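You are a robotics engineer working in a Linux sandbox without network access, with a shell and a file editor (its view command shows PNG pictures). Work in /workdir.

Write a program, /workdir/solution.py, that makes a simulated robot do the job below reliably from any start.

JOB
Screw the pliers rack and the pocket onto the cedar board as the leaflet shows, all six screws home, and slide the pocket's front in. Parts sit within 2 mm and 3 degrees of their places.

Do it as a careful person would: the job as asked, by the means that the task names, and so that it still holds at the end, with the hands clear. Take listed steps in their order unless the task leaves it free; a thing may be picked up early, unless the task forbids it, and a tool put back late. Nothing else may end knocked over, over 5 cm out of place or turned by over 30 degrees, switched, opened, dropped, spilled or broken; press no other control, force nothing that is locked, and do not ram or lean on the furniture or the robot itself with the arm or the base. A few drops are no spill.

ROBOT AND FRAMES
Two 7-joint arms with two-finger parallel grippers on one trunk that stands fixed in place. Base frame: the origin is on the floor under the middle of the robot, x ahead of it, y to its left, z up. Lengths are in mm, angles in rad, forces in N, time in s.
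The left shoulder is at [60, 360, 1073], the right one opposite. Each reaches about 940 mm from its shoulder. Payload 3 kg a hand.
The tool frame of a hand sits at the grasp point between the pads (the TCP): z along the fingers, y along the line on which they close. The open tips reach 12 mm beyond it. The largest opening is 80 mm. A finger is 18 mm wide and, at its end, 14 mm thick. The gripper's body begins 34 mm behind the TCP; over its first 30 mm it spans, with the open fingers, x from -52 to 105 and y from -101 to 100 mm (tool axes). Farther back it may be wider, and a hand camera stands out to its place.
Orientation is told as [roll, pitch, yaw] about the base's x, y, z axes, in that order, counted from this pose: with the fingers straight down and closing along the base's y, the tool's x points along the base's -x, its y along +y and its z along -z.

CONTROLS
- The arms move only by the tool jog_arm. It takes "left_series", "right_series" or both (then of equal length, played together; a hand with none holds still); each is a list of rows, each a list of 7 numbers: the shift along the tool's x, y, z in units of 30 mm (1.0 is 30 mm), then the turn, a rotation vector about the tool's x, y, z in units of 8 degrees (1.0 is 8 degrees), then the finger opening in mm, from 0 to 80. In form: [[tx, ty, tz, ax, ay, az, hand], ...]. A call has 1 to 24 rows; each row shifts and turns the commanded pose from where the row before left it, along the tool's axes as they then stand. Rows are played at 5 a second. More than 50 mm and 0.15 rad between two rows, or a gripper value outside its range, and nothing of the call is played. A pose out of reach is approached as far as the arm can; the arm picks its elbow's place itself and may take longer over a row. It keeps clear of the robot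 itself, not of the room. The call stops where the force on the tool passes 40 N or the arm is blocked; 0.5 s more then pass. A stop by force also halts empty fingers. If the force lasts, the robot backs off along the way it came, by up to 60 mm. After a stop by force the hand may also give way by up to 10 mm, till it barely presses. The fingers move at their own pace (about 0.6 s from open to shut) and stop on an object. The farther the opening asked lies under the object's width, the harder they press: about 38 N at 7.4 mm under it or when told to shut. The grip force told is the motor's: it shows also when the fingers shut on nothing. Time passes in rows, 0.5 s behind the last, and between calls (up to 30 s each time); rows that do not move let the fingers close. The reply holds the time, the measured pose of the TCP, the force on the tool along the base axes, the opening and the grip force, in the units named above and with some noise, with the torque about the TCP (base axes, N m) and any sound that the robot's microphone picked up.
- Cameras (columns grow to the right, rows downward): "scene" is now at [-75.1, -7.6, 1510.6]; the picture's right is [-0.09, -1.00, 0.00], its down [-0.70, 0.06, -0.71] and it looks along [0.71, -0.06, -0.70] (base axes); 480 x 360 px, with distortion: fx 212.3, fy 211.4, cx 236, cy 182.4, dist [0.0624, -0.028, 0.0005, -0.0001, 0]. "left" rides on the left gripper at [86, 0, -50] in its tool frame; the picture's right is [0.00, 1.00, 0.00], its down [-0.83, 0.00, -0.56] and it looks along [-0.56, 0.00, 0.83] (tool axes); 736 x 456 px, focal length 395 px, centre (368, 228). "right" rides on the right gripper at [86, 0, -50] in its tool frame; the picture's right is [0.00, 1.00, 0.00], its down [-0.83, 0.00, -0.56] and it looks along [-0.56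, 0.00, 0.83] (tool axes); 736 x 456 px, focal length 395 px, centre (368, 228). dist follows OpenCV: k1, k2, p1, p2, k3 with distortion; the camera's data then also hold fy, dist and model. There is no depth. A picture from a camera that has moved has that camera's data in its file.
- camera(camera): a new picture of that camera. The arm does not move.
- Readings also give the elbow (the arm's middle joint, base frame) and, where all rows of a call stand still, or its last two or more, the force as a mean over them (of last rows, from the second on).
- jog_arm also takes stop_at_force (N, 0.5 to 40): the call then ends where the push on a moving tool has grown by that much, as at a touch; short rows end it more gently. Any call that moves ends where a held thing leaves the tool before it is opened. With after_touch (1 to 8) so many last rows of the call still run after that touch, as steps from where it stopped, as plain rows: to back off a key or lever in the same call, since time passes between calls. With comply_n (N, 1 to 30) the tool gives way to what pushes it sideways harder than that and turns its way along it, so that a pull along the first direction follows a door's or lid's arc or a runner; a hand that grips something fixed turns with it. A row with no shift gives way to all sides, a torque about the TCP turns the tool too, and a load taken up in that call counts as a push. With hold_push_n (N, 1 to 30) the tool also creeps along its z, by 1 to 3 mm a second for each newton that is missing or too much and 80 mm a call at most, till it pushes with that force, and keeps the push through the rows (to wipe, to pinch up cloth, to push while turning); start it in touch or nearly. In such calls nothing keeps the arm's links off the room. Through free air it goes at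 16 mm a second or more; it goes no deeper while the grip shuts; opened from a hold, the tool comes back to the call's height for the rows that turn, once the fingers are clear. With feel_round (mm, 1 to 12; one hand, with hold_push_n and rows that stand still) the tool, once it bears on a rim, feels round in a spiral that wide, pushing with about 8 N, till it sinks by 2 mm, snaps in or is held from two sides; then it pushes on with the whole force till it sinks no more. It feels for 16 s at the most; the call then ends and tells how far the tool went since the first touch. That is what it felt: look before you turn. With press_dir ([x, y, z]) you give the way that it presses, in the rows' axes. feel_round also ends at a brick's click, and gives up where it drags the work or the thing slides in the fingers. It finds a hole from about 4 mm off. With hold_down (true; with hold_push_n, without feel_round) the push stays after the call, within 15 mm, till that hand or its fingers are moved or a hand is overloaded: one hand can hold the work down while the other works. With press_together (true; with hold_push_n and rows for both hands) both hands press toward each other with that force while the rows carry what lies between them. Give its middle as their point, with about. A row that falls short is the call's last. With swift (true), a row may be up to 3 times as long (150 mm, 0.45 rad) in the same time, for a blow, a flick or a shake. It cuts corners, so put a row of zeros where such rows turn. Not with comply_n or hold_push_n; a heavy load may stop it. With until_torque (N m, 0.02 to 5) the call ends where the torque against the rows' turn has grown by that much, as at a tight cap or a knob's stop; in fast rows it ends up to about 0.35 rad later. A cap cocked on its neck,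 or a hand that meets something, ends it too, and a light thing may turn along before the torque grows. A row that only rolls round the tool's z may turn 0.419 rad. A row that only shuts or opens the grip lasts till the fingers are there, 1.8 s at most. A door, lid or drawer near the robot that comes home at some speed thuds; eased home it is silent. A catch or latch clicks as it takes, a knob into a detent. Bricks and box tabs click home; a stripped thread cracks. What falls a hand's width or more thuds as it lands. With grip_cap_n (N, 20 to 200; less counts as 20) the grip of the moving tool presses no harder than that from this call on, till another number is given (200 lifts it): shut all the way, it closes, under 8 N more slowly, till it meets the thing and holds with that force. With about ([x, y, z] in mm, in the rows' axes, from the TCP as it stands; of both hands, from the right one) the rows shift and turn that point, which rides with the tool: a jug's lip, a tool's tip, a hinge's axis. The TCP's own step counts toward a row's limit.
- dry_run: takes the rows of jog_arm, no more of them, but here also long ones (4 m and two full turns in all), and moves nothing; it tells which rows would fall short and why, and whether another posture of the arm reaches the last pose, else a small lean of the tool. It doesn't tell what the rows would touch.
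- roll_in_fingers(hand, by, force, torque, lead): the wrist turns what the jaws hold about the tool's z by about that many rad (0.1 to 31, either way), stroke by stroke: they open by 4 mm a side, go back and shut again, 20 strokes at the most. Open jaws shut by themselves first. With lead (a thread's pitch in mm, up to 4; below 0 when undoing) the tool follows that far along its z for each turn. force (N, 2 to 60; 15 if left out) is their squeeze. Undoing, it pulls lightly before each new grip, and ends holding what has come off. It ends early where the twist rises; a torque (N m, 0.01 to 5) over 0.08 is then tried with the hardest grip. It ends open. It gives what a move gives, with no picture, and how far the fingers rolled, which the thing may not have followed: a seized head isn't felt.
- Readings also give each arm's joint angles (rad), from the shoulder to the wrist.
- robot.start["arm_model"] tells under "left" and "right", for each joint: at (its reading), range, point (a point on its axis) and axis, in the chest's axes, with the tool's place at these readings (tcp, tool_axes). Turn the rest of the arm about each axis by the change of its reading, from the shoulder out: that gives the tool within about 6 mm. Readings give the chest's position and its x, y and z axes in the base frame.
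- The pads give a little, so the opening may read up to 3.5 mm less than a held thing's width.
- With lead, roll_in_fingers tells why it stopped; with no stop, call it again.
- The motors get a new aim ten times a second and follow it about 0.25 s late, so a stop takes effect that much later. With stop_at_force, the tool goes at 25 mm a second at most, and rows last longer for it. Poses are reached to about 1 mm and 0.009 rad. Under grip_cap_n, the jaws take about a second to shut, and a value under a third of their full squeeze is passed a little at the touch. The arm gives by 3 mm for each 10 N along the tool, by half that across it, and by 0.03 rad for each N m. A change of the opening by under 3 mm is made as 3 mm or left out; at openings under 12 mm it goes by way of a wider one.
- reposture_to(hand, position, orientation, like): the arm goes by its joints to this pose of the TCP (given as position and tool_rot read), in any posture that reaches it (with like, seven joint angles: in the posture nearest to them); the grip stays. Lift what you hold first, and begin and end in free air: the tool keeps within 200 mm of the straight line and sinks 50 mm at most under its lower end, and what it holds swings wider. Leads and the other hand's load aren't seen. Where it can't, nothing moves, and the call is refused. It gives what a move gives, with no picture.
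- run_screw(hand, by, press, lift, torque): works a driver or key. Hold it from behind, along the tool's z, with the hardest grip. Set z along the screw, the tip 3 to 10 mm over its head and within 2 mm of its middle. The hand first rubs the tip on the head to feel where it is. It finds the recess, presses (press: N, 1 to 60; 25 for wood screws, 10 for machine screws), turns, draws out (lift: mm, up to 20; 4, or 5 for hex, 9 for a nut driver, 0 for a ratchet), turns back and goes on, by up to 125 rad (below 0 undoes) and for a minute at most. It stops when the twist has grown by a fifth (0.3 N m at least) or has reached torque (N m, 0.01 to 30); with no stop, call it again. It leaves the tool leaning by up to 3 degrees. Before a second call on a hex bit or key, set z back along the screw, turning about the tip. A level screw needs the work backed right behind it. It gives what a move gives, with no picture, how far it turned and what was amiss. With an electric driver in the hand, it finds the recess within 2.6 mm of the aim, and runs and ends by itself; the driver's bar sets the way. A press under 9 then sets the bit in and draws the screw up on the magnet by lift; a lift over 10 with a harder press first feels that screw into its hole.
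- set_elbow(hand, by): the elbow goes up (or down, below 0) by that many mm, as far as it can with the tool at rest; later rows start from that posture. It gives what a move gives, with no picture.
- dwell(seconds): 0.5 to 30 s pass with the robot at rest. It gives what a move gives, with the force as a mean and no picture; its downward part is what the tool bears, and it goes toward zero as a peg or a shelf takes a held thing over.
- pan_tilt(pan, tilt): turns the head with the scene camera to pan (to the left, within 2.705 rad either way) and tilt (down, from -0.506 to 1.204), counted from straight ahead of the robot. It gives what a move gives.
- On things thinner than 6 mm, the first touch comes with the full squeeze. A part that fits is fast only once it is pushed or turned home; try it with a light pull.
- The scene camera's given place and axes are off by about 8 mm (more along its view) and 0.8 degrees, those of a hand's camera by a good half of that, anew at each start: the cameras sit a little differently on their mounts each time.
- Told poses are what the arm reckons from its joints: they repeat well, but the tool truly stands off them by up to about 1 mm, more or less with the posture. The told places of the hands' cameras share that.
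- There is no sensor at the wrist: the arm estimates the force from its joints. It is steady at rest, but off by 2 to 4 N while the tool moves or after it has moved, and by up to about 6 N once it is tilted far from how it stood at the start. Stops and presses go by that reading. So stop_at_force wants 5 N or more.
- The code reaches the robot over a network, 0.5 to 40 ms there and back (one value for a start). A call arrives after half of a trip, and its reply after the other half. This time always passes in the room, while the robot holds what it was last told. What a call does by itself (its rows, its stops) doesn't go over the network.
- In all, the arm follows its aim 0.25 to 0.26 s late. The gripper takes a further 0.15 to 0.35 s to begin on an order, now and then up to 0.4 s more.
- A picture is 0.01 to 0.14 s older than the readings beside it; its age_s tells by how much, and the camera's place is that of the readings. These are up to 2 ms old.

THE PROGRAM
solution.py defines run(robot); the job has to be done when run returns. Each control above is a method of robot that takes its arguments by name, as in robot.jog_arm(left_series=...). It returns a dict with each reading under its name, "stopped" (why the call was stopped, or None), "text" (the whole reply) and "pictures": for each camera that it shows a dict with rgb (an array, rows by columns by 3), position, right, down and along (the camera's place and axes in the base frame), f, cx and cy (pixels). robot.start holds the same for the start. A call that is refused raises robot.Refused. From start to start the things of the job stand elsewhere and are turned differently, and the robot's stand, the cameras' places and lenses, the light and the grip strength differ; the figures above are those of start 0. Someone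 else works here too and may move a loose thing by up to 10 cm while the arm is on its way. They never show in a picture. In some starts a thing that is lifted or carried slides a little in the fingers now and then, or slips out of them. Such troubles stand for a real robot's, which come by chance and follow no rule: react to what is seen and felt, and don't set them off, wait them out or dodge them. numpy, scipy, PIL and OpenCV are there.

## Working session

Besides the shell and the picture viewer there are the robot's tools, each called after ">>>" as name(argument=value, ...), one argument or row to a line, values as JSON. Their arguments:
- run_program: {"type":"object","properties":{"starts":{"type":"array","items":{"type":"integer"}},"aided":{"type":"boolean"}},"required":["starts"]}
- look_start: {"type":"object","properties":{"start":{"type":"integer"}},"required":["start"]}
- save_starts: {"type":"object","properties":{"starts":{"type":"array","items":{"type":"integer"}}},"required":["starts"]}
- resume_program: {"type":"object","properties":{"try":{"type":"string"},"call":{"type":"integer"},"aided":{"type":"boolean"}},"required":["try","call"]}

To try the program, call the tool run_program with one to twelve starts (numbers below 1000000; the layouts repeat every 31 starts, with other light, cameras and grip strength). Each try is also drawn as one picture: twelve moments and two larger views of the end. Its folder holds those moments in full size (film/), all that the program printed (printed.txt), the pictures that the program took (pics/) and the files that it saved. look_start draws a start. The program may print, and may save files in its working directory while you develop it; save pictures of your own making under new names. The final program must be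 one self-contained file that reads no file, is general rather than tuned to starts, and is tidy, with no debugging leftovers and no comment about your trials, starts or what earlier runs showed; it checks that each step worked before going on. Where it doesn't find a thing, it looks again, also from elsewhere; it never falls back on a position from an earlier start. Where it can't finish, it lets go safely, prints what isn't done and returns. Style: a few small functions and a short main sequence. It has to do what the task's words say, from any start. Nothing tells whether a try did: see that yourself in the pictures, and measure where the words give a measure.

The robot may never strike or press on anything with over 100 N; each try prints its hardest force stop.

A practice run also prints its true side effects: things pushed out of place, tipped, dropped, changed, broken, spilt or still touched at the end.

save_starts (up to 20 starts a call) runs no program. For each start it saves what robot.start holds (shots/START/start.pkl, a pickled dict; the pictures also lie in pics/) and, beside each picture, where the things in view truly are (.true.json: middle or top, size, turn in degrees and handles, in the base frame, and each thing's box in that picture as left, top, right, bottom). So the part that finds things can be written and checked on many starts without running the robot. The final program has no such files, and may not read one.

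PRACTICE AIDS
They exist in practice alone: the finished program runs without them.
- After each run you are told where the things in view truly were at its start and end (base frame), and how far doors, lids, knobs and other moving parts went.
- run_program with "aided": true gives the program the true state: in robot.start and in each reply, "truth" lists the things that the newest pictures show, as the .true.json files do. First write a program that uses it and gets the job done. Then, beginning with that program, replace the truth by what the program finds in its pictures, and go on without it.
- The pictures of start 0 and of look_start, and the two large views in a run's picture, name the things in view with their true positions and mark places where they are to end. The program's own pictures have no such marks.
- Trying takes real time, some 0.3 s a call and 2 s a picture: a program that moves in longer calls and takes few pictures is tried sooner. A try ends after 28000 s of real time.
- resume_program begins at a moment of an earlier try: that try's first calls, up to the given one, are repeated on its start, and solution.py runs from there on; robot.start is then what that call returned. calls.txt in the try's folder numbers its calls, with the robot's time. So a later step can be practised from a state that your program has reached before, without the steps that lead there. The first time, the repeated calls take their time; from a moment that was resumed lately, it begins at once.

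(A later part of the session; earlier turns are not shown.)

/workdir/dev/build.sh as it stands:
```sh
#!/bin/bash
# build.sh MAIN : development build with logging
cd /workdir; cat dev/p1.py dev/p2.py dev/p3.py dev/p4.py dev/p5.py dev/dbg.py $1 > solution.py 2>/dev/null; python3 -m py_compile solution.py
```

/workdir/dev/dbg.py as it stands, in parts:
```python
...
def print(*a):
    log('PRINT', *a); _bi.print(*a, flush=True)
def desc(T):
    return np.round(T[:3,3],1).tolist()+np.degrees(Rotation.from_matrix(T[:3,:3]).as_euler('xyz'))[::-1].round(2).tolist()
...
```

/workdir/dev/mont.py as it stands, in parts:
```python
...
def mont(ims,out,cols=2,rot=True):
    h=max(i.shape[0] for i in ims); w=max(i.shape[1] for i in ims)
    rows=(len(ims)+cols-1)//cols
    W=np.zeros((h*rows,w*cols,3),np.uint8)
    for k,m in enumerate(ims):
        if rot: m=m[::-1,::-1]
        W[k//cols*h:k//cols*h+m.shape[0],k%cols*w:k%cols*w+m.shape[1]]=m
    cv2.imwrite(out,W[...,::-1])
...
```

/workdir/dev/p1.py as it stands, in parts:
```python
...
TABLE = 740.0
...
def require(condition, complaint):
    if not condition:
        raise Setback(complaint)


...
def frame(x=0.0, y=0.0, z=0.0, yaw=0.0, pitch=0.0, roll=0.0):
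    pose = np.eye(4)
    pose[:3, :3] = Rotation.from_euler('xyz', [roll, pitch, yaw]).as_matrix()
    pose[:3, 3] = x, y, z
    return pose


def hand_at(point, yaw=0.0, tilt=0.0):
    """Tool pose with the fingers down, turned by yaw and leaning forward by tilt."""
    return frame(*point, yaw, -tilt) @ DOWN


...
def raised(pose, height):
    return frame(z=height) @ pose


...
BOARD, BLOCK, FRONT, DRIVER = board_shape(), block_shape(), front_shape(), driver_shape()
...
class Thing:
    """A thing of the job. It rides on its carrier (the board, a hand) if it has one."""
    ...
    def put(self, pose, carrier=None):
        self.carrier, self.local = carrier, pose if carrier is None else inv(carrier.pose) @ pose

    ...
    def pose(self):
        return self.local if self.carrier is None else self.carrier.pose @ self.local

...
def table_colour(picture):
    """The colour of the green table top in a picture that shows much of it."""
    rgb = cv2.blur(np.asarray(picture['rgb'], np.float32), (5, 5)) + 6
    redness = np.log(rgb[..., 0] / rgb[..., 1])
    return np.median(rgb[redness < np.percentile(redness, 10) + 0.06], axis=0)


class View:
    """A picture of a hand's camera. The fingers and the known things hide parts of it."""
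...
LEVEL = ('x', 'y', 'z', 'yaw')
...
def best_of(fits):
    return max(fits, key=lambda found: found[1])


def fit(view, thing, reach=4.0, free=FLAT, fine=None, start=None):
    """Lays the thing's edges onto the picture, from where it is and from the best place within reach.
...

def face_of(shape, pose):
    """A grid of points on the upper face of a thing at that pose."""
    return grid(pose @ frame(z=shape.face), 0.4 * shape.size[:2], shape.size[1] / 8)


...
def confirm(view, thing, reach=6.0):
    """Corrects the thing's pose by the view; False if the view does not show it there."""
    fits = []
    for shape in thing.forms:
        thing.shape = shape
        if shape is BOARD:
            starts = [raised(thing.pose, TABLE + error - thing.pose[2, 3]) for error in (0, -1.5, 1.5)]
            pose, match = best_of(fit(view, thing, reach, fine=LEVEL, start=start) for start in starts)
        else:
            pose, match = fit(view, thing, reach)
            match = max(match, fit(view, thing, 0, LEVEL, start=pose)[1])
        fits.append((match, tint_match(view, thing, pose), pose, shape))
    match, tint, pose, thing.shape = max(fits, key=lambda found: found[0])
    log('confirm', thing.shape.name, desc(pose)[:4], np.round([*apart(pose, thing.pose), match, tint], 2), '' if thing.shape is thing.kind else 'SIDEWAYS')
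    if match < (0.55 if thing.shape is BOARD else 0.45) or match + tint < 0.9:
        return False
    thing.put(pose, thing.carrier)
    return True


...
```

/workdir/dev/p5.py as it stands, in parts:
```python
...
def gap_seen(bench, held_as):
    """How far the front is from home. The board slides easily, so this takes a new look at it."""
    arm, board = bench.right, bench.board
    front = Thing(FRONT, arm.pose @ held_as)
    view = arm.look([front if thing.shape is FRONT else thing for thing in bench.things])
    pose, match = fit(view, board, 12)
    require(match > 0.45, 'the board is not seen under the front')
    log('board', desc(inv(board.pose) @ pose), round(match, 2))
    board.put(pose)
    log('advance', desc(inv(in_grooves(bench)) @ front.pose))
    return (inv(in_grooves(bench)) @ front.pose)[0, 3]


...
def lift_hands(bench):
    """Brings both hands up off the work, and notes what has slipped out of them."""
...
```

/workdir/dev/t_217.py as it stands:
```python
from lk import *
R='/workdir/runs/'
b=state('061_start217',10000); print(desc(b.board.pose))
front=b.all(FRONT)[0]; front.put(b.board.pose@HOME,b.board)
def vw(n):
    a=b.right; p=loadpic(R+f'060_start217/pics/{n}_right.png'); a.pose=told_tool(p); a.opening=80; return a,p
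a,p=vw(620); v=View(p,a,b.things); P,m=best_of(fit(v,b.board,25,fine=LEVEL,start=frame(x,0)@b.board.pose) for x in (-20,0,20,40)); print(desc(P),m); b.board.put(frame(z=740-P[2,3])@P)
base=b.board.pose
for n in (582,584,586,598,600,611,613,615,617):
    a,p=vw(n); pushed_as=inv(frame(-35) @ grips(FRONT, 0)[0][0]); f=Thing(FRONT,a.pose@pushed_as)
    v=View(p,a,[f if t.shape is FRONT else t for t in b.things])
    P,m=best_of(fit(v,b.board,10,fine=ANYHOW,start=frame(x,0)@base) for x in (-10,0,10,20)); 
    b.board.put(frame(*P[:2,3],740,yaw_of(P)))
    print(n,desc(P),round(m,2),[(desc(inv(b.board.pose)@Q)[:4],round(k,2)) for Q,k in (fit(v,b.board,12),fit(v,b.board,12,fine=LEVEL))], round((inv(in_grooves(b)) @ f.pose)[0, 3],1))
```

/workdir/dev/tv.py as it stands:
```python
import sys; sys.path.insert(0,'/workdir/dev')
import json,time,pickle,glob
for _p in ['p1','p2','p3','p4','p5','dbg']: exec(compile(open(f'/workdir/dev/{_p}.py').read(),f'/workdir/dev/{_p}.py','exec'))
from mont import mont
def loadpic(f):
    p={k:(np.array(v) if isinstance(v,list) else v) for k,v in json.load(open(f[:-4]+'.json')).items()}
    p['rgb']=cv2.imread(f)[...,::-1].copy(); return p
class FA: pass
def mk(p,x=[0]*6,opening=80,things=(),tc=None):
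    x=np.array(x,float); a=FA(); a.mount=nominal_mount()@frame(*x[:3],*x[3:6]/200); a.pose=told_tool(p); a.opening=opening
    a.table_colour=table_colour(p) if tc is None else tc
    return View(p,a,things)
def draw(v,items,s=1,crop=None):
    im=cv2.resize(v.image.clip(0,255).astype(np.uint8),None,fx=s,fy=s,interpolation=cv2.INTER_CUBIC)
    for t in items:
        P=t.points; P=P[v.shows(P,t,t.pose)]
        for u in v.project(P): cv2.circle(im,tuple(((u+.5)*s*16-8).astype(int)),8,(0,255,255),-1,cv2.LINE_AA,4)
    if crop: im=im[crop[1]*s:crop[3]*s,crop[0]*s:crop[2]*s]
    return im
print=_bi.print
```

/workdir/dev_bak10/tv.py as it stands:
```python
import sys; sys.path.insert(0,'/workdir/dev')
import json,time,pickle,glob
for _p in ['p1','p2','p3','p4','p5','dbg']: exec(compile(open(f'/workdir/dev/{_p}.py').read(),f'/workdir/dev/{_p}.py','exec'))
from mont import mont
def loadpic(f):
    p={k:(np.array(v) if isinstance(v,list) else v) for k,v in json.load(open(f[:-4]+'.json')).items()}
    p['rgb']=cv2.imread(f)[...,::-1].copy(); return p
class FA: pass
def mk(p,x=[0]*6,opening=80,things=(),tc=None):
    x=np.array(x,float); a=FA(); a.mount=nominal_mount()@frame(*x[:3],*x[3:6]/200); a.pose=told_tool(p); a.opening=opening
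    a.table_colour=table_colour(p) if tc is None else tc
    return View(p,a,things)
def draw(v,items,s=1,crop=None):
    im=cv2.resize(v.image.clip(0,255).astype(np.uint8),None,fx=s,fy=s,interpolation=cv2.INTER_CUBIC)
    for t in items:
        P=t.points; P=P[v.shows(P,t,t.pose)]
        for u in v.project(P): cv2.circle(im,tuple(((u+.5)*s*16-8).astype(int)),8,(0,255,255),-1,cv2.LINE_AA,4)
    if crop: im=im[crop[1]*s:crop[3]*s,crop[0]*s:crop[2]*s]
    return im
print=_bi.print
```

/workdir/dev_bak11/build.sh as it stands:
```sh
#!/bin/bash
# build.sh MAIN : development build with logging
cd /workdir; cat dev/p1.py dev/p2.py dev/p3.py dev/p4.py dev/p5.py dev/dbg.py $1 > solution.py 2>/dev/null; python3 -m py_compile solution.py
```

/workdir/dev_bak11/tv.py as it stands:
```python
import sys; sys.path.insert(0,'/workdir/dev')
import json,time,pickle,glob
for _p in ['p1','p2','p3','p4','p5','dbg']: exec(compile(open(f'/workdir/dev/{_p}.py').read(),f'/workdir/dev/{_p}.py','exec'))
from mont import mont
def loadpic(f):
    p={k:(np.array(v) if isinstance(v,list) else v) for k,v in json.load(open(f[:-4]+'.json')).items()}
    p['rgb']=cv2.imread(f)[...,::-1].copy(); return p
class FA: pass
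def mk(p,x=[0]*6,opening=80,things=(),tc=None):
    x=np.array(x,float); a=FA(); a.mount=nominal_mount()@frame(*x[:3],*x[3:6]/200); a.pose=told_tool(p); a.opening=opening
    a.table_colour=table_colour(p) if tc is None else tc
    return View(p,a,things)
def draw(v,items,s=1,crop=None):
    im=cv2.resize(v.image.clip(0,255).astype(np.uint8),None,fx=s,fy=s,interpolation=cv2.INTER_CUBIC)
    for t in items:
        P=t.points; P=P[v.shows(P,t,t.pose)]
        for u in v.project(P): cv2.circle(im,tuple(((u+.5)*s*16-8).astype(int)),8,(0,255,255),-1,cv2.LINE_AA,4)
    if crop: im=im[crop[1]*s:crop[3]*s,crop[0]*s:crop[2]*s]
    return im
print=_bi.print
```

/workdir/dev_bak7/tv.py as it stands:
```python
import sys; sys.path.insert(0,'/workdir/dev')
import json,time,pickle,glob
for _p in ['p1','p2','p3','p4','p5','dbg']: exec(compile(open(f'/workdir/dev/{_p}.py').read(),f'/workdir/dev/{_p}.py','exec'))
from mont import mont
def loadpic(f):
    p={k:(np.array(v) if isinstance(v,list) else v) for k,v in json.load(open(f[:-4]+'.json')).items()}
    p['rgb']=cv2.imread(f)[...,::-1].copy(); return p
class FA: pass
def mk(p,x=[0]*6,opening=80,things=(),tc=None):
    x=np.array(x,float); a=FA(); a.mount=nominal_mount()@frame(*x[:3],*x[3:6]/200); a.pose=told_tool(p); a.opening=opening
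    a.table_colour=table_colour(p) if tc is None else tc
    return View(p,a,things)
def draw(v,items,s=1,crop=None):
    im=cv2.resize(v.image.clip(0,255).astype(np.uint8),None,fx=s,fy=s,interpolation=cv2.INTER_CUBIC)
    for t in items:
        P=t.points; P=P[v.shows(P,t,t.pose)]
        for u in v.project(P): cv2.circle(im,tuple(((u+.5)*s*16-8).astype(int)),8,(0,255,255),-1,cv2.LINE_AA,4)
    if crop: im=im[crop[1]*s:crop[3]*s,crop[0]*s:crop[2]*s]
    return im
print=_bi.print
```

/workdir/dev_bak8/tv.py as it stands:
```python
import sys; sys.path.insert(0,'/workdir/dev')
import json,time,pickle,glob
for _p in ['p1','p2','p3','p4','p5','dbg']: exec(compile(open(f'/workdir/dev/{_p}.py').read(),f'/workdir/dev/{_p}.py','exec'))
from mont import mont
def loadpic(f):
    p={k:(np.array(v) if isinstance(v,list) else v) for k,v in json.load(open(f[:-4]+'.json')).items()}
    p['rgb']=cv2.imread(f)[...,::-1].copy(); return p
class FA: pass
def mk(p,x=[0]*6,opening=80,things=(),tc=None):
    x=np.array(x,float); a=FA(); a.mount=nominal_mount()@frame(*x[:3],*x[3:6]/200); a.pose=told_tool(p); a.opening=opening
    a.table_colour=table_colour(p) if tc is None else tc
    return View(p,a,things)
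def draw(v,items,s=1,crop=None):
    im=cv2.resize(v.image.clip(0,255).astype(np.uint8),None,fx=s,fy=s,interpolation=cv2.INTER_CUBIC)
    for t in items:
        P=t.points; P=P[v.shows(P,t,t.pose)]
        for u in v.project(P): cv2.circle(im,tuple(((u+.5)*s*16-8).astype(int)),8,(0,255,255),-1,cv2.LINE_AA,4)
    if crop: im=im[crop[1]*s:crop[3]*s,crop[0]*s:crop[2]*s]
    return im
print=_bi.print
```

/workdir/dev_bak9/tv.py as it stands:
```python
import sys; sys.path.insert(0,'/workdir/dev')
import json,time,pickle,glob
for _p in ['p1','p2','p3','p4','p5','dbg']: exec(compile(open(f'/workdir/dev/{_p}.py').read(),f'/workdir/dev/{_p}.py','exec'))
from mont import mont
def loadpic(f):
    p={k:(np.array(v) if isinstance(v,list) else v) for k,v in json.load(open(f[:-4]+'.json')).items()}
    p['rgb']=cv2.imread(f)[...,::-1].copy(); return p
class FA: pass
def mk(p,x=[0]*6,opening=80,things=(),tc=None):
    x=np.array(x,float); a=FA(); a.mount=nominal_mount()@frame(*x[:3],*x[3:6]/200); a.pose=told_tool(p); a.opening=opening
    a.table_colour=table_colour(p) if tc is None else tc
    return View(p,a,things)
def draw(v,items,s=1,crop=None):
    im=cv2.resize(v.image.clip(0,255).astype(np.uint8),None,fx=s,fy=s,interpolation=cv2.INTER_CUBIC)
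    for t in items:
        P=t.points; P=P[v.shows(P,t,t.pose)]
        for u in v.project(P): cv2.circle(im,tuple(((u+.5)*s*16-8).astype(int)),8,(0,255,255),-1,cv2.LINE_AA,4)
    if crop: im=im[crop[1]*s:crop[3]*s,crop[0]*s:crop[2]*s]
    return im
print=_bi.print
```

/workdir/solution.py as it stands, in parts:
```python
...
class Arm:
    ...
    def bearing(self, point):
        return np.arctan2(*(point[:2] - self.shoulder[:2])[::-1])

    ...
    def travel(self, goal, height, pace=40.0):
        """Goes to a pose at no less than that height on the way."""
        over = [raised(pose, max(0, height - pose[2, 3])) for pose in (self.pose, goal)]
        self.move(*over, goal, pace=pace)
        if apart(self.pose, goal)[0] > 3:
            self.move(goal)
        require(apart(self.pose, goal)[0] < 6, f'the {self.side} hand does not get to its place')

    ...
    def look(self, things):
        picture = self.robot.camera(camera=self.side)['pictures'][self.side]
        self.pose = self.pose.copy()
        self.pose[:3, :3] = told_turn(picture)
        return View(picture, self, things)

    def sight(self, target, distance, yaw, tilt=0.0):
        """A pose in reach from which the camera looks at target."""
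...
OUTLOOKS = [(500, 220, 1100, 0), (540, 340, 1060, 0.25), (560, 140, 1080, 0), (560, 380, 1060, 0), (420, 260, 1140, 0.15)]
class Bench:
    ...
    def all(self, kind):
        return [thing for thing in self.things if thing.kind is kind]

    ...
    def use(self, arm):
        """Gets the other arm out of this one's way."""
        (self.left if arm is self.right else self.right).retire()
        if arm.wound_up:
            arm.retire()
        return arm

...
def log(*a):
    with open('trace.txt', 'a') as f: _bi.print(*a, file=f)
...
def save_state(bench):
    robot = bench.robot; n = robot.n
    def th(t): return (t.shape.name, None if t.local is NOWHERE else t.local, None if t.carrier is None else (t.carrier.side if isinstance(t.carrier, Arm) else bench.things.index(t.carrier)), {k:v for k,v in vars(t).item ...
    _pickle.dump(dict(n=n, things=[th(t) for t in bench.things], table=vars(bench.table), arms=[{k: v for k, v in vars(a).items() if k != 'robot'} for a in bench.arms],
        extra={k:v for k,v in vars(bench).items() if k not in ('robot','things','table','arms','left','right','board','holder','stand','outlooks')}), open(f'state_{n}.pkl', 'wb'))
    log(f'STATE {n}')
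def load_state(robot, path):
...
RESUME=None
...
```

```bash
cd /workdir/dev; cat >> t_217.py <<'E'
print()
for n in (586,600,613):
  a,p=vw(n); f=Thing(FRONT,a.pose@pushed_as); v=View(p,a,[f if t.shape is FRONT else t for t in b.things])
  ref=frame(638.8,15.5,740,np.radians(-77))
  for dz,dx in ((0,0),(-1.5,0),(1.5,0),(-3,0),(3,0),(0,8),(0,-8),(-1.5,5)):
    b.board.put(frame(dx,0,dz)@ref)
    print(n,dz,dx,[(desc(inv(ref)@Q)[:4],round(float(k),2)) for Q,k in (fit(v,b.board,12),best_of(fit(v,b.board,12,fine=LEVEL,start=raised(b.board.pose,TABLE+e-b.board.pose[2,3])) for e in (0,)))])
E
python3 t_217.py | tail -24; grep -h "confirm board" ../runs/061_start217/trace.txt | awk '{print $5}' | tr '\n' ' '
```

```text
586 0 0 [([-0.1, -0.2, 0.0, 0.09], 0.84), ([-0.1, -0.2, -0.0, 0.09], 0.84)]
586 -1.5 0 [([-0.3, 1.5, -1.5, 0.1], 0.35), ([-0.1, -0.2, -0.0, 0.09], 0.84)]
586 1.5 0 [([0.2, -1.2, 1.5, 0.1], 0.36), ([-0.1, -0.2, -0.0, 0.09], 0.84)]
586 -3 0 [([-0.5, -0.1, -3.0, 0.08], 0.33), ([-0.1, -0.2, -0.0, 0.09], 0.84)]
586 3 0 [([-2.6, 1.8, 3.0, 0.1], 0.32), ([-0.1, -0.2, -0.0, 0.09], 0.84)]
586 0 8 [([-0.1, -0.2, 0.0, 0.09], 0.84), ([-0.1, -0.2, -0.0, 0.09], 0.84)]
586 0 -8 [([-0.1, -0.2, 0.0, 0.09], 0.84), ([-0.1, -0.2, -0.0, 0.09], 0.84)]
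586 -1.5 5 [([-0.3, 1.5, -1.5, 0.1], 0.35), ([-0.1, -0.2, -0.0, 0.09], 0.84)]
600 0 0 [([-0.1, -0.2, 0.0, 0.06], 0.79), ([-0.1, -0.2, -0.0, 0.06], 0.79)]
600 -1.5 0 [([-0.3, 0.1, -1.5, 0.08], 0.33), ([-0.1, -0.2, -0.0, 0.06], 0.79)]
600 1.5 0 [([0.2, -0.4, 1.5, 0.04], 0.36), ([-0.1, -0.2, -0.0, 0.06], 0.79)]
600 -3 0 [([-0.5, 0.2, -3.0, 0.06], 0.34), ([-0.1, -0.2, -0.0, 0.06], 0.79)]
600 3 0 [([0.3, -2.3, 3.0, 0.1], 0.29), ([-0.1, -0.2, -0.0, 0.06], 0.79)]
600 0 8 [([-0.1, -0.2, 0.0, 0.06], 0.79), ([-0.1, -0.2, -0.0, 0.06], 0.79)]
600 0 -8 [([-0.1, -0.2, 0.0, 0.06], 0.78), ([-0.1, -0.2, -0.0, 0.06], 0.79)]
600 -1.5 5 [([-1.1, 2.4, -1.5, -0.81], 0.35), ([-0.1, -0.2, -0.0, 0.06], 0.79)]
613 0 0 [([0.2, -0.1, 0.0, 0.07], 0.82), ([0.1, -0.1, -0.1, 0.06], 0.8)]
613 -1.5 0 [([-0.0, 1.2, -1.5, 0.06], 0.32), ([0.1, -0.1, -0.1, 0.06], 0.8)]
613 1.5 0 [([0.5, -0.5, 1.5, 0.05], 0.32), ([0.1, -0.1, -0.1, 0.06], 0.8)]
613 -3 0 [([-0.3, 0.0, -3.0, 0.05], 0.3), ([0.1, -0.1, -0.1, 0.06], 0.8)]
613 3 0 [([0.7, -2.2, 3.0, 0.07], 0.28), ([0.1, -0.1, -0.1, 0.06], 0.8)]
613 0 8 [([0.2, -0.1, 0.0, 0.07], 0.82), ([0.1, -0.1, -0.1, 0.06], 0.8)]
613 0 -8 [([0.2, -0.1, 0.0, 0.07], 0.82), ([0.1, -0.1, -0.1, 0.06], 0.81)]
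613 -1.5 5 [([-0.8, 2.3, -1.5, -0.76], 0.31), ([0.1, -0.1, -0.1, 0.06], 0.81)]
739.9, 740.0, 740.2, 740.2, 740.3, 740.1, 740.3, 739.1, 739.2, 740.0, 739.8, 740.0, 739.2, 739.1, 740.0, 740.1, 739.5, 739.3, 739.2, 739.4, 739.1, 739.0, 739.9, 740.0, 739.0, 739.0, 740.0, 739.7, 739.1, 738.9, 739.9, 740.0, 738.8, 
```

```bash
cd /workdir; cat dev/ed.py; python3 - <<'E'
import sys; sys.path.insert(0,'dev')
def sub(f,a,b):
    s=open(f).read(); assert s.count(a)==1,(s.count(a),a); open(f,'w').write(s.replace(a,b))
sub('dev/p5.py','''    pose, match = fit(view, board, 12)
    require(match > 0.45, 'the board is not seen under the front')
    log('board', desc(inv(board.pose) @ pose), round(match, 2))
    board.put(pose)
''','''    pose, match = fit_board(view, board, 12)
    require(match > 0.45, 'the board is not seen under the front')
    log('board', desc(inv(board.pose) @ pose), round(match, 2))
    board.put(raised(pose, (board.pose - pose)[2, 3]))
''')
sub('dev/p1.py','''            starts = [raised(thing.pose, TABLE + error - thing.pose[2, 3]) for error in (0, -1.5, 1.5)]
            pose, match = best_of(fit(view, thing, reach, fine=LEVEL, start=start) for start in starts)
''','''            pose, match = fit_board(view, thing, reach)
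''')
sub('dev/p1.py','''def face_of(shape, pose):''','''def fit_board(view, board, reach):
    """The board's height is fitted too: it is so large that a small error of the camera shows at its edges."""
    starts = [raised(board.pose, TABLE + error - board.pose[2, 3]) for error in (0, -1.5, 1.5)]
    return best_of(fit(view, board, reach, fine=LEVEL, start=start) for start in starts)


def face_of(shape, pose):''')
E
cat > dev/m4.py <<'E'


def run(robot):
    bench = load_state(robot, f'/workdir/runs/{RESUME[0]}/state_{RESUME[1]}.pkl')
    lift_hands(bench)
    d = bench.all(DRIVER)[0]; print('last seen', d.last_seen)
    arm = bench.use(bench.right); arm.grip = 80.0
    for x, y, z, tilt in OUTLOOKS[:1]:
        arm.travel(hand_at((x, -y, z), 0, tilt), 0); arm.look([])
    t = np.array([*TARGET, TABLE + 25.])
    for turn, dist, tilt in ((0, 330, -0.3), (-0.6, 300, 0), (0.6, 300, 0), (1.5, 250, -0.1)):
        try:
            arm.travel(arm.sight(t, dist, arm.bearing(t) + turn, tilt), TABLE + 200); arm.look([])
        except Setback as e: print(e)
    save_state(bench)
E
cat > dev/go4.sh <<'E'
#!/bin/bash
# go4.sh MAIN RUN CALL 'extra python'
cd /workdir; dev/build.sh dev/$1.py; echo "RESUME=('${2/_/_start}',$3); $4" >> solution.py
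E
chmod +x dev/go4.sh; dev/go4.sh m4 061_213 317 'TARGET=(700,-160)'; grep -n "the held thing" runs/053_start189/trace.txt runs/050_start161/trace.txt | cut -c1-200; ls runs/053_start189/state_32* runs/050_start161/state_1[89]*
```

```text
import re
def sub(f,a,b):
    f=f'/workdir/dev/{f}.py'; s=open(f).read(); assert s.count(a)==1,(f,a,s.count(a)); open(f,'w').write(s.replace(a,b))
def func(f,name,new):
    import ast
    f=f'/workdir/dev/{f}.py'; s=open(f).read(); n=[x for x in ast.walk(ast.parse(s)) if isinstance(x,ast.FunctionDef) and x.name==name]; assert len(n)==1,name
    L=s.split('\n'); L[n[0].lineno-1:n[0].end_lineno]=new.strip('\n').split('\n'); open(f,'w').write('\n'.join(L))
runs/053_start189/trace.txt:598:  #325 jog_arm {'right': 15} t=518.1 | [570.6, -416.8, 1077.8] [0.002, -0.021, 0.054] F[2.5, 0.7, 0.8] T[-0.09, 0.47, -0.11] o17.9 g0.0 J[-0.1, -0.1, -0.0, 2.2, 0.0, 1.
runs/053_start189/trace.txt:599:PRINT Trying to place the left block: stopped in row 13 (right hand): the held thing left the tool.
runs/050_start161/trace.txt:131:  #89 jog_arm {'left': 9} t=135.9 | [759.6, 280.3, 798.4] [0.002, 0.002, -0.001] F[-1.8, 0.3, 1.4] T[-0.01, -0.01, 0.12] o15.5 g0.0 J[0.1, 0.8, -0.0, 1.5, 0.0, 0.8, 0.1
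runs/050_start161/trace.txt:132:PRINT Trying to get ready: stopped in row 9 (left hand): the held thing left the tool.
runs/050_start161/trace.txt:311:  #186 jog_arm {'right': 16} t=300.5 | [599.6, -298.3, 1068.1] [0.0, -0.093, 0.235] F[-0.7, 0.9, -0.2] T[-0.05, 0.02, 0.08] o0.0 g29.7 J[0.1, -0.1, 0.0, 2.2, 0.0, 0.9, 
runs/050_start161/trace.txt:312:PRINT Trying to place the right spacer: stopped in row 10 (right hand): the held thing left the tool.
runs/050_start161/state_185.pkl
runs/050_start161/state_186.pkl
runs/050_start161/state_190.pkl
runs/050_start161/state_194.pkl
runs/050_start161/state_198.pkl
runs/053_start189/state_324.pkl
runs/053_start189/state_325.pkl
runs/053_start189/state_329.pkl
```

>>> resume_program(
  try="061_start213",
  call=317,
)

```text
start 213: the program ran to its end; ended at 528 s after 14 calls; force stops 0; side effects: none; picture: runs/062_start213/film.png
truly, at the start (base frame, mm): cedar board middle [783.0, -74.0, 749.0], turned -93.0 degrees; walnut spacer middle [720.0, 173.0, 750.0], turned -174.0 degrees; walnut spacer middle [612.0, 279.0, 750.0], turned 154.0 degrees; pliers bar middle [596.0, 17.0, 747.0], turned -81.0 degrees; grooved cherry block middle [857.0, 201.0, 750.0], turned -150.0 degrees; grooved cherry block middle [934.0, 216.0, 750.0], turned 0.0 degrees; pocket front middle [773.0, 366.0, 750.0], turned -90.0 degrees; wood screw middle [593.0, -337.0, 761.0], turned -59.0 degrees; wood screw middle [608.0, -363.0, 761.0], turned -59.0 degrees; wood screw middle [624.0, -389.0, 761.0], turned -59.0 degrees; wood screw middle [619.0, -322.0, 761.0], turned -59.0 degrees; wood screw middle [634.0, -347.0, 761.0], turned -59.0 degrees; wood screw middle [650.0, -373.0, 761.0], turned -59.0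 degrees; screw stand middle [621.0, -355.0, 754.0], turned -59.0 degrees; electric cross screwdriver middle [885.0, -368.0, 899.0], turned -105.0 degrees; cross screwdriver middle [865.0, -449.0, 841.0], turned -105.0 degrees
truly, at the end (base frame, mm): cedar board middle [674.0, 8.0, 749.0], turned -94.0 degrees; walnut spacer middle [675.0, 13.0, 766.0], turned 175.0 degrees; walnut spacer middle [684.0, 153.0, 766.0], turned 175.0 degrees; pliers bar middle [660.0, 85.0, 783.0], turned -94.0 degrees; grooved cherry block middle [857.0, 201.0, 750.0], turned -150.0 degrees; grooved cherry block middle [934.0, 216.0, 750.0], turned 0.0 degrees; pocket front middle [773.0, 366.0, 750.0], turned -90.0 degrees; wood screw middle [694.0, 12.0, 760.0], turned -169.0 degrees; wood screw middle [654.0, 15.0, 774.0], turned -97.0 degrees; way bar (green end pushed in: it drives in; red: o middle [691.0, -186.0, 780.0], slid to 5.0 (shut -5.0, open 5.0); electric cross screwdriver shaft middle [673.0, -237.0, 780.0], turned to -12952.6 degrees (shut 0.0, open 360.0); electric cross screwdriver middle [699.0, -136.0, 780.0], turned 162.0 degrees; screw stand middle [611.0, -356.0, 754.0], turned -56.0 degrees; cross screwdriver middle [865.0, -449.0, 841.0], turned -105.0 degrees; tool block middle [875.0, -409.0, 775.0], turned -105.0 degrees
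truly, parts that move: way bar (green end pushed in: it drives in; red: o slides from -5 (shut) to 5 (open) mm: 5 at the start, 5 to 5 on the way, 5 at the end; electric cross screwdriver shaft turns from 0 (shut) to 360 (open) degrees: 0 at the start, -12952.6 to 0 on the way, -12952.6 at the end
last seen [ 578.34329147 -343.13886622 1037.36074458]
```

```bash
cd /workdir; ls runs/062_start213/pics/*.png; cat dev/mont.py; tail -3 solution.py; grep -n "fit_board" dev/p*.py
```

```text
runs/062_start213/pics/367_right.png
runs/062_start213/pics/369_right.png
runs/062_start213/pics/371_right.png
runs/062_start213/pics/373_right.png
runs/062_start213/pics/375_right.png
import pickle,sys,numpy as np,cv2
def mont(ims,out,cols=2,rot=True):
    h=max(i.shape[0] for i in ims); w=max(i.shape[1] for i in ims)
    rows=(len(ims)+cols-1)//cols
    W=np.zeros((h*rows,w*cols,3),np.uint8)
    for k,m in enumerate(ims):
        if rot: m=m[::-1,::-1]
        W[k//cols*h:k//cols*h+m.shape[0],k%cols*w:k%cols*w+m.shape[1]]=m
    cv2.imwrite(out,W[...,::-1])
if __name__=='__main__':
    S={s[0]:s[1] for s in pickle.load(open(sys.argv[1],'rb'))}
    mont([S[t]['rgb'] for t in sys.argv[3:]],sys.argv[2])
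        except Setback as e: print(e)
    save_state(bench)
RESUME=('061_start213',317); TARGET=(700,-160)
dev/p1.py:375:def fit_board(view, board, reach):
dev/p1.py:403:            pose, match = fit_board(view, thing, reach)
dev/p5.py:274:    pose, match = fit_board(view, board, 12)
```

```bash
cd /workdir; python3 - <<'E'
import sys,glob,cv2; sys.path.insert(0,'dev')
from mont import mont
mont([cv2.imread(f)[...,::-1] for f in sorted(glob.glob('runs/062_start213/pics/3*.png'))[1:]],'pics/m.png')
E
dev/go4.sh m4 053_189 325 'TARGET=(730,-260)'
```

```text
(no output)
```

View /workdir/pics/m.png

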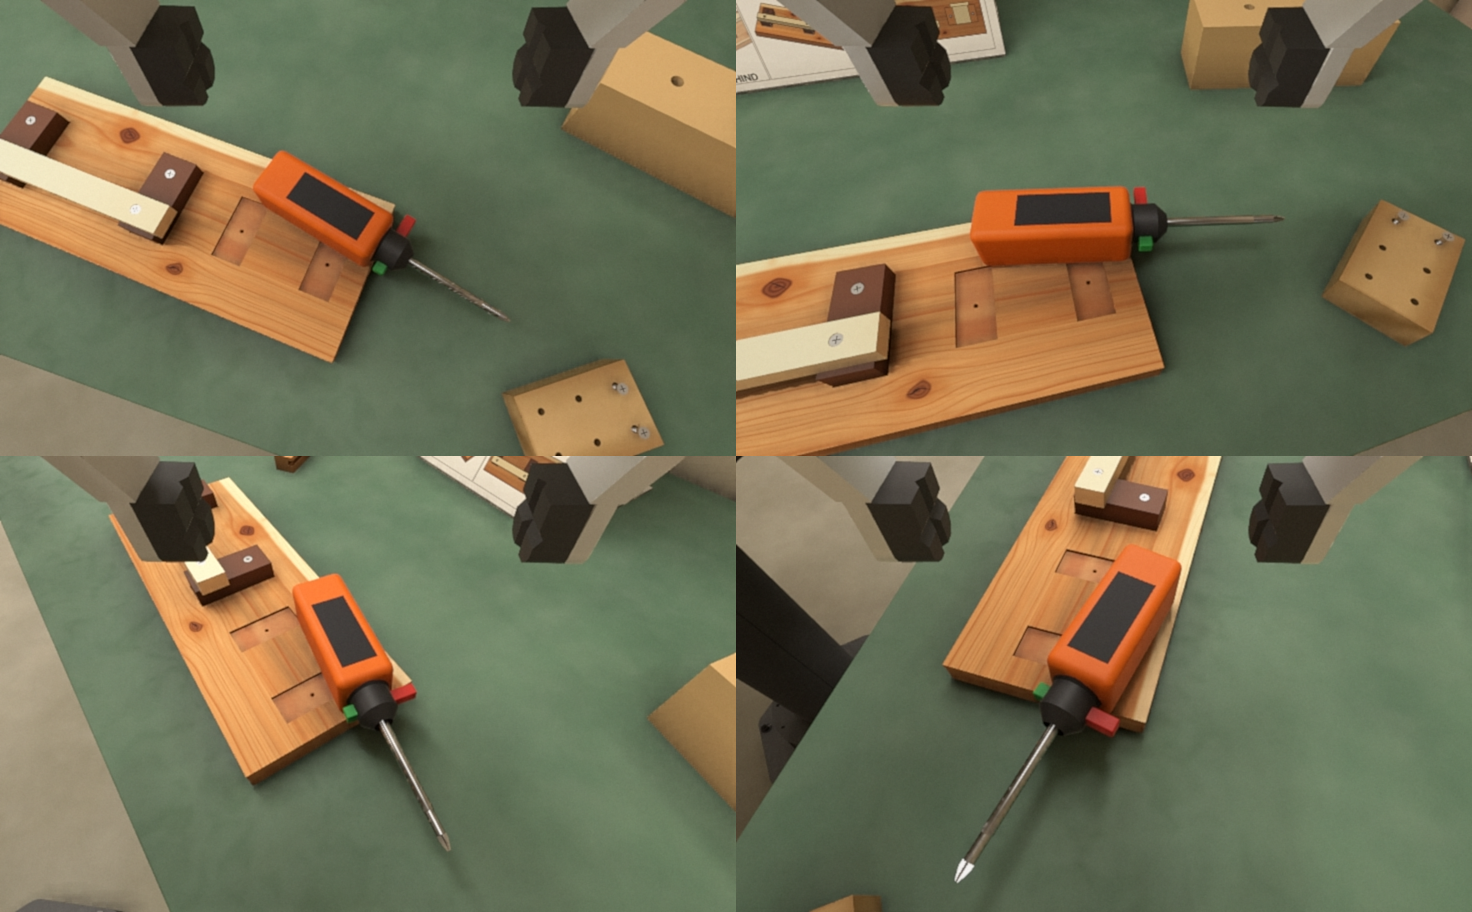

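>>> resume_program(
  try="053_start189",
  call=325,
)

```text
start 189: the program ran to its end; ended at 536 s after 14 calls; force stops 0; side effects: none; picture: runs/063_start189/film.png
truly, at the start (base frame, mm): cedar board middle [785.0, -80.0, 749.0], turned -95.0 degrees; walnut spacer middle [641.0, 41.0, 750.0], turned -167.0 degrees; walnut spacer middle [679.0, 185.0, 750.0], turned 152.0 degrees; pliers bar middle [594.0, -93.0, 747.0], turned -119.0 degrees; grooved cherry block middle [771.0, 159.0, 750.0], turned 159.0 degrees; grooved cherry block middle [745.0, 256.0, 750.0], turned -14.0 degrees; pocket front middle [666.0, 336.0, 750.0], turned 164.0 degrees; wood screw middle [687.0, -326.0, 761.0], turned -91.0 degrees; wood screw middle [686.0, -356.0, 761.0], turned -91.0 degrees; wood screw middle [686.0, -386.0, 761.0], turned -91.0 degrees; wood screw middle [717.0, -326.0, 761.0], turned -91.0 degrees; wood screw middle [716.0, -356.0, 761.0], turned -91.0 degrees; wood screw middle [716.0, -386.0, 761.0], turned -91.0 degrees; screw stand middle [701.0, -356.0, 754.0], turned -91.0 degrees; electric cross screwdriver middle [899.0, -369.0, 899.0], turned -97.0 degrees
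truly, at the end (base frame, mm): cedar board middle [673.0, 0.0, 749.0], turned -98.0 degrees; walnut spacer middle [693.0, 144.0, 766.0], turned 172.0 degrees; walnut spacer middle [674.0, 5.0, 766.0], turned 172.0 degrees; pliers bar middle [664.0, 77.0, 783.0], turned -98.0 degrees; grooved cherry block middle [640.0, 239.0, 750.0], turned 180.0 degrees; grooved cherry block middle [745.0, 256.0, 750.0], turned -14.0 degrees; pocket front middle [666.0, 336.0, 750.0], turned 164.0 degrees; wood screw middle [675.0, -390.0, 761.0], turned -76.0 degrees; electric cross screwdriver middle [732.0, -254.0, 761.0], turned 82.0 degrees; way bar (green end pushed in: it drives in; red: o middle [682.0, -247.0, 766.0], slid to -5.0 (shut -5.0, open 5.0); screw stand middle [691.0, -360.0, 754.0], turned -91.0 degrees; electric cross screwdriver shaft middle [629.0, -240.0, 761.0], turned to -10249.9 degrees (shut 0.0, open 360.0); cross screwdriver middle [889.0, -452.0, 841.0], turned -97.0 degrees; tool block middle [895.0, -412.0, 775.0], turned -97.0 degrees
truly, parts that move: way bar (green end pushed in: it drives in; red: o slides from -5 (shut) to 5 (open) mm: 5 at the start, -5 to 5 on the way, -5 at the end; electric cross screwdriver shaft turns from 0 (shut) to 360 (open) degrees: 0 at the start, -10249.9 to 0 on the way, -10249.9 at the end
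last seen [ 554.74112817 -417.90041553 1041.63662694]
```

```bash
cd /workdir; dev/go4.sh m4 050_161 186 'TARGET=(650,-230)'
```

```text
(no output)
```

>>> resume_program(
  try="050_start161",
  call=186,
)

```text
start 161: the program ran to its end; ended at 318 s after 14 calls; force stops 0; side effects: none; picture: runs/064_start161/film.png
truly, at the start (base frame, mm): cedar board middle [806.0, -27.0, 749.0], turned -80.0 degrees; walnut spacer middle [672.0, 199.0, 750.0], turned -176.0 degrees; walnut spacer middle [576.0, 185.0, 750.0], turned 163.0 degrees; pliers bar middle [642.0, 34.0, 747.0], turned -81.0 degrees; grooved cherry block middle [813.0, 207.0, 750.0], turned 159.0 degrees; grooved cherry block middle [858.0, 281.0, 750.0], turned 31.0 degrees; pocket front middle [751.0, 372.0, 750.0], turned 110.0 degrees; wood screw middle [622.0, -327.0, 761.0], turned -105.0 degrees; wood screw middle [614.0, -356.0, 761.0], turned -105.0 degrees; wood screw middle [606.0, -385.0, 761.0], turned -105.0 degrees; wood screw middle [651.0, -335.0, 761.0], turned -105.0 degrees; wood screw middle [643.0, -364.0, 761.0], turned -105.0 degrees; wood screw middle [635.0, -393.0, 761.0], turned -105.0 degrees; electric cross screwdriver middle [825.0, -354.0, 899.0], turned -88.0 degrees; way bar (green end pushed in: it drives in; red: o middle [821.0, -354.0, 848.0], slid to 5.0 (shut -5.0, open 5.0); screw stand middle [628.0, -360.0, 754.0], turned -105.0 degrees
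truly, at the end (base frame, mm): cedar board middle [662.0, 38.0, 749.0], turned -82.0 degrees; walnut spacer middle [741.0, 485.0, 750.0], turned 180.0 degrees; walnut spacer middle [642.0, 182.0, 766.0], turned -172.0 degrees; pliers bar middle [640.0, 440.0, 747.0], turned -90.0 degrees; grooved cherry block middle [762.0, 280.0, 750.0], turned 167.0 degrees; grooved cherry block middle [858.0, 281.0, 750.0], turned 31.0 degrees; pocket front middle [751.0, 372.0, 750.0], turned 110.0 degrees; wood screw middle [613.0, -357.0, 761.0], turned -104.0 degrees; wood screw middle [649.0, -334.0, 761.0], turned -104.0 degrees; screw stand middle [627.0, -360.0, 754.0], turned -104.0 degrees; electric cross screwdriver middle [724.0, -151.0, 777.0], turned 43.0 degrees; way bar (green end pushed in: it drives in; red: o middle [689.0, -115.0, 783.0], slid to 4.8 (shut -5.0, open 5.0); electric cross screwdriver shaft middle [652.0, -79.0, 799.0], turned to -1930.8 degrees (shut 0.0, open 360.0); cross screwdriver middle [829.0, -437.0, 841.0], turned -88.0 degrees; tool block middle [828.0, -396.0, 775.0], turned -88.0 degrees
truly, parts that move: way bar (green end pushed in: it drives in; red: o slides from -5 (shut) to 5 (open) mm: 5 at the start, 4.8 to 5 on the way, 4.8 at the end; electric cross screwdriver shaft turns from 0 (shut) to 360 (open) degrees: 0 at the start, -1930.8 to 0 on the way, -1930.8 at the end
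last seen [ 586.94660222 -300.38378797 1031.34680953]
```

```bash
cd /workdir; python3 - <<'E'
import sys,glob,cv2; sys.path.insert(0,'dev')
from mont import mont
a=sorted(glob.glob('runs/063_start189/pics/[1-9]*.png')); b=sorted(glob.glob('runs/064_start161/pics/[1-9]*.png')); print(a,b)
mont([cv2.imread(f)[...,::-1] for f in [a[0],a[2],b[0],b[2]]],'pics/m.png')
E
```

```text
['runs/063_start189/pics/376_right.png', 'runs/063_start189/pics/378_right.png', 'runs/063_start189/pics/380_right.png', 'runs/063_start189/pics/382_right.png', 'runs/063_start189/pics/384_right.png'] ['runs/064_start161/pics/226_right.png', 'runs/064_start161/pics/229_right.png', 'runs/064_start161/pics/231_right.png', 'runs/064_start161/pics/233_right.png', 'runs/064_start161/pics/235_right.png']
```

View /workdir/pics/m.png

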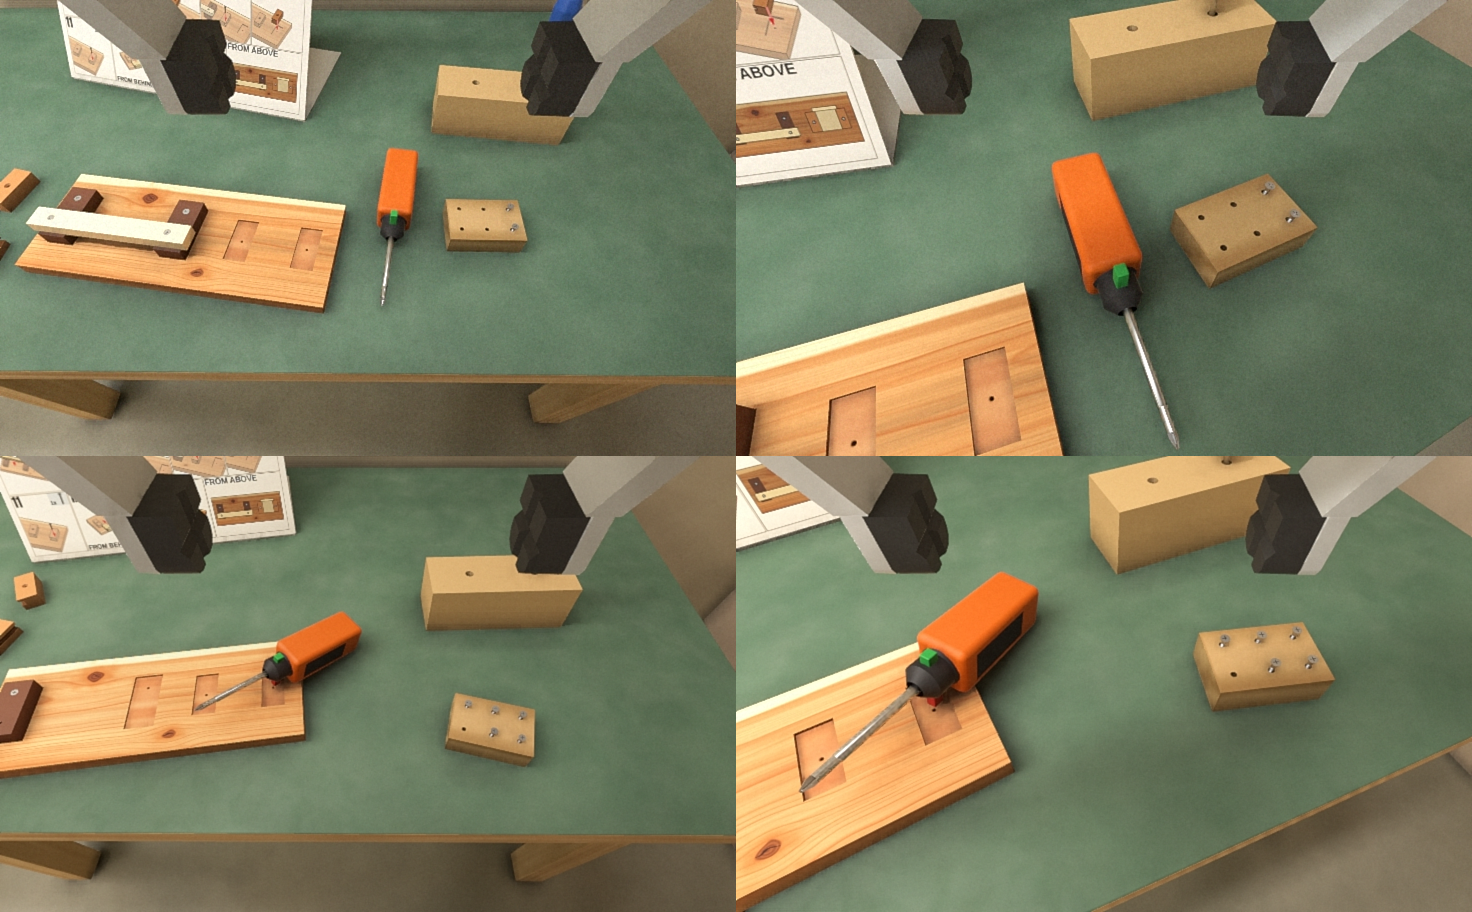

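```bash
cd /workdir/dev; cat > t_or.py <<'E'
from tv import *
import re
rows=[]
for d in sorted(glob.glob('/workdir/runs/05[0-4]_*')+glob.glob('/workdir/runs/060_*')):
    fs=sorted((f for f in glob.glob(d+'/pics/*_right.png')),key=lambda f:int(f.split('/')[-1].split('_')[0]))
    if len(fs)<12: continue
    tc=table_colour(loadpic(fs[0])); res=[]
    for f in fs[1:4]:
        im=cv2.GaussianBlur(loadpic(f)['rgb'].astype(np.float32),(0,0),0.7)
        L=np.log((im+6)/tc); rg=L[...,0]-L[...,1]; gb=L[...,1]-L[...,2]
        # how large is the biggest patch at each threshold
        a=[]
        for t in (1.1,1.3,1.5,1.7,1.9):
            m=cv2.morphologyEx(((rg+gb>t)&(gb>0.3)).astype(np.uint8),cv2.MORPH_OPEN,np.ones((3,3)))
            n,l,s,c=cv2.connectedComponentsWithStats(m); a.append(int(s[1:,4].max()) if n>1 else 0)
        res.append(a)
    print(d[-12:],tc.round().astype(int).tolist(),res[0],res[2])
E
python3 t_or.py | awk 'NR%2==1' | head -30
```

```text
050_start158 [101, 119, 95] [1970, 1890, 1790, 1706, 1076] [923, 847, 738, 649, 415]
050_start161 [112, 131, 103] [3972, 3797, 3519, 3167, 2538] [12, 0, 0, 0, 0]
050_start163 [90, 105, 82] [4236, 4117, 3796, 3287, 3047] [162, 0, 0, 0, 0]
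050_start181 [97, 119, 95] [3044, 2851, 2734, 2519, 819] [9, 9, 9, 0, 0]
050_start184 [92, 112, 88] [761, 739, 690, 647, 584] [964, 926, 893, 850, 695]
052_start186 [97, 112, 87] [1768, 1672, 1593, 1494, 1371] [0, 0, 0, 0, 0]
052_start188 [75, 92, 74] [1595, 1514, 1438, 1349, 1206] [12, 0, 0, 0, 0]
052_start192 [86, 103, 81] [3915, 3746, 3637, 3332, 2633] [53, 0, 0, 0, 0]
052_start200 [115, 143, 115] [3342, 3233, 3109, 2943, 690] [24, 0, 0, 0, 0]
052_start214 [99, 121, 100] [5247, 4905, 3872, 3606, 845] [9, 0, 0, 0, 0]
053_start186 [97, 112, 87] [1763, 1691, 1599, 1496, 1389] [0, 0, 0, 0, 0]
053_start191 [77, 89, 67] [1380, 1240, 1085, 950, 733] [0, 0, 0, 0, 0]
053_start194 [81, 95, 73] [4443, 4286, 3986, 3362, 3056] [15, 0, 0, 0, 0]
053_start196 [99, 120, 97] [3892, 3642, 3427, 2900, 224] [0, 0, 0, 0, 0]
053_start198 [94, 112, 88] [3959, 3825, 3464, 3303, 2735] [0, 0, 0, 0, 0]
054_start203 [86, 107, 84] [2127, 1995, 1876, 1762, 1417] [3503, 3267, 2961, 2009, 1436]
054_start205 [109, 131, 104] [2065, 1904, 1794, 1670, 943] [31, 0, 0, 0, 0]
054_start207 [96, 112, 87] [5390, 5171, 4870, 3574, 3037] [27, 0, 0, 0, 0]
054_start209 [84, 98, 79] [5237, 4986, 4712, 3567, 2651] [9, 0, 0, 0, 0]
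054_start211 [123, 150, 119] [4113, 3514, 3230, 1874, 27] [0, 0, 0, 0, 0]
060_start213 [96, 112, 88] [2262, 2205, 2130, 2045, 1884] [1959, 1860, 1713, 1570, 1321]
060_start217 [108, 122, 92] [1902, 1804, 1720, 1627, 1468] [0, 0, 0, 0, 0]
060_start219 [118, 143, 111] [1334, 1261, 1194, 1108, 950] [71, 0, 0, 0, 0]
060_start221 [79, 98, 79] [81, 66, 45, 28, 0] [3061, 2830, 2713, 2608, 2489]
060_start223 [113, 138, 106] [3880, 3683, 3570, 3330, 303] [31, 0, 0, 0, 0]
```

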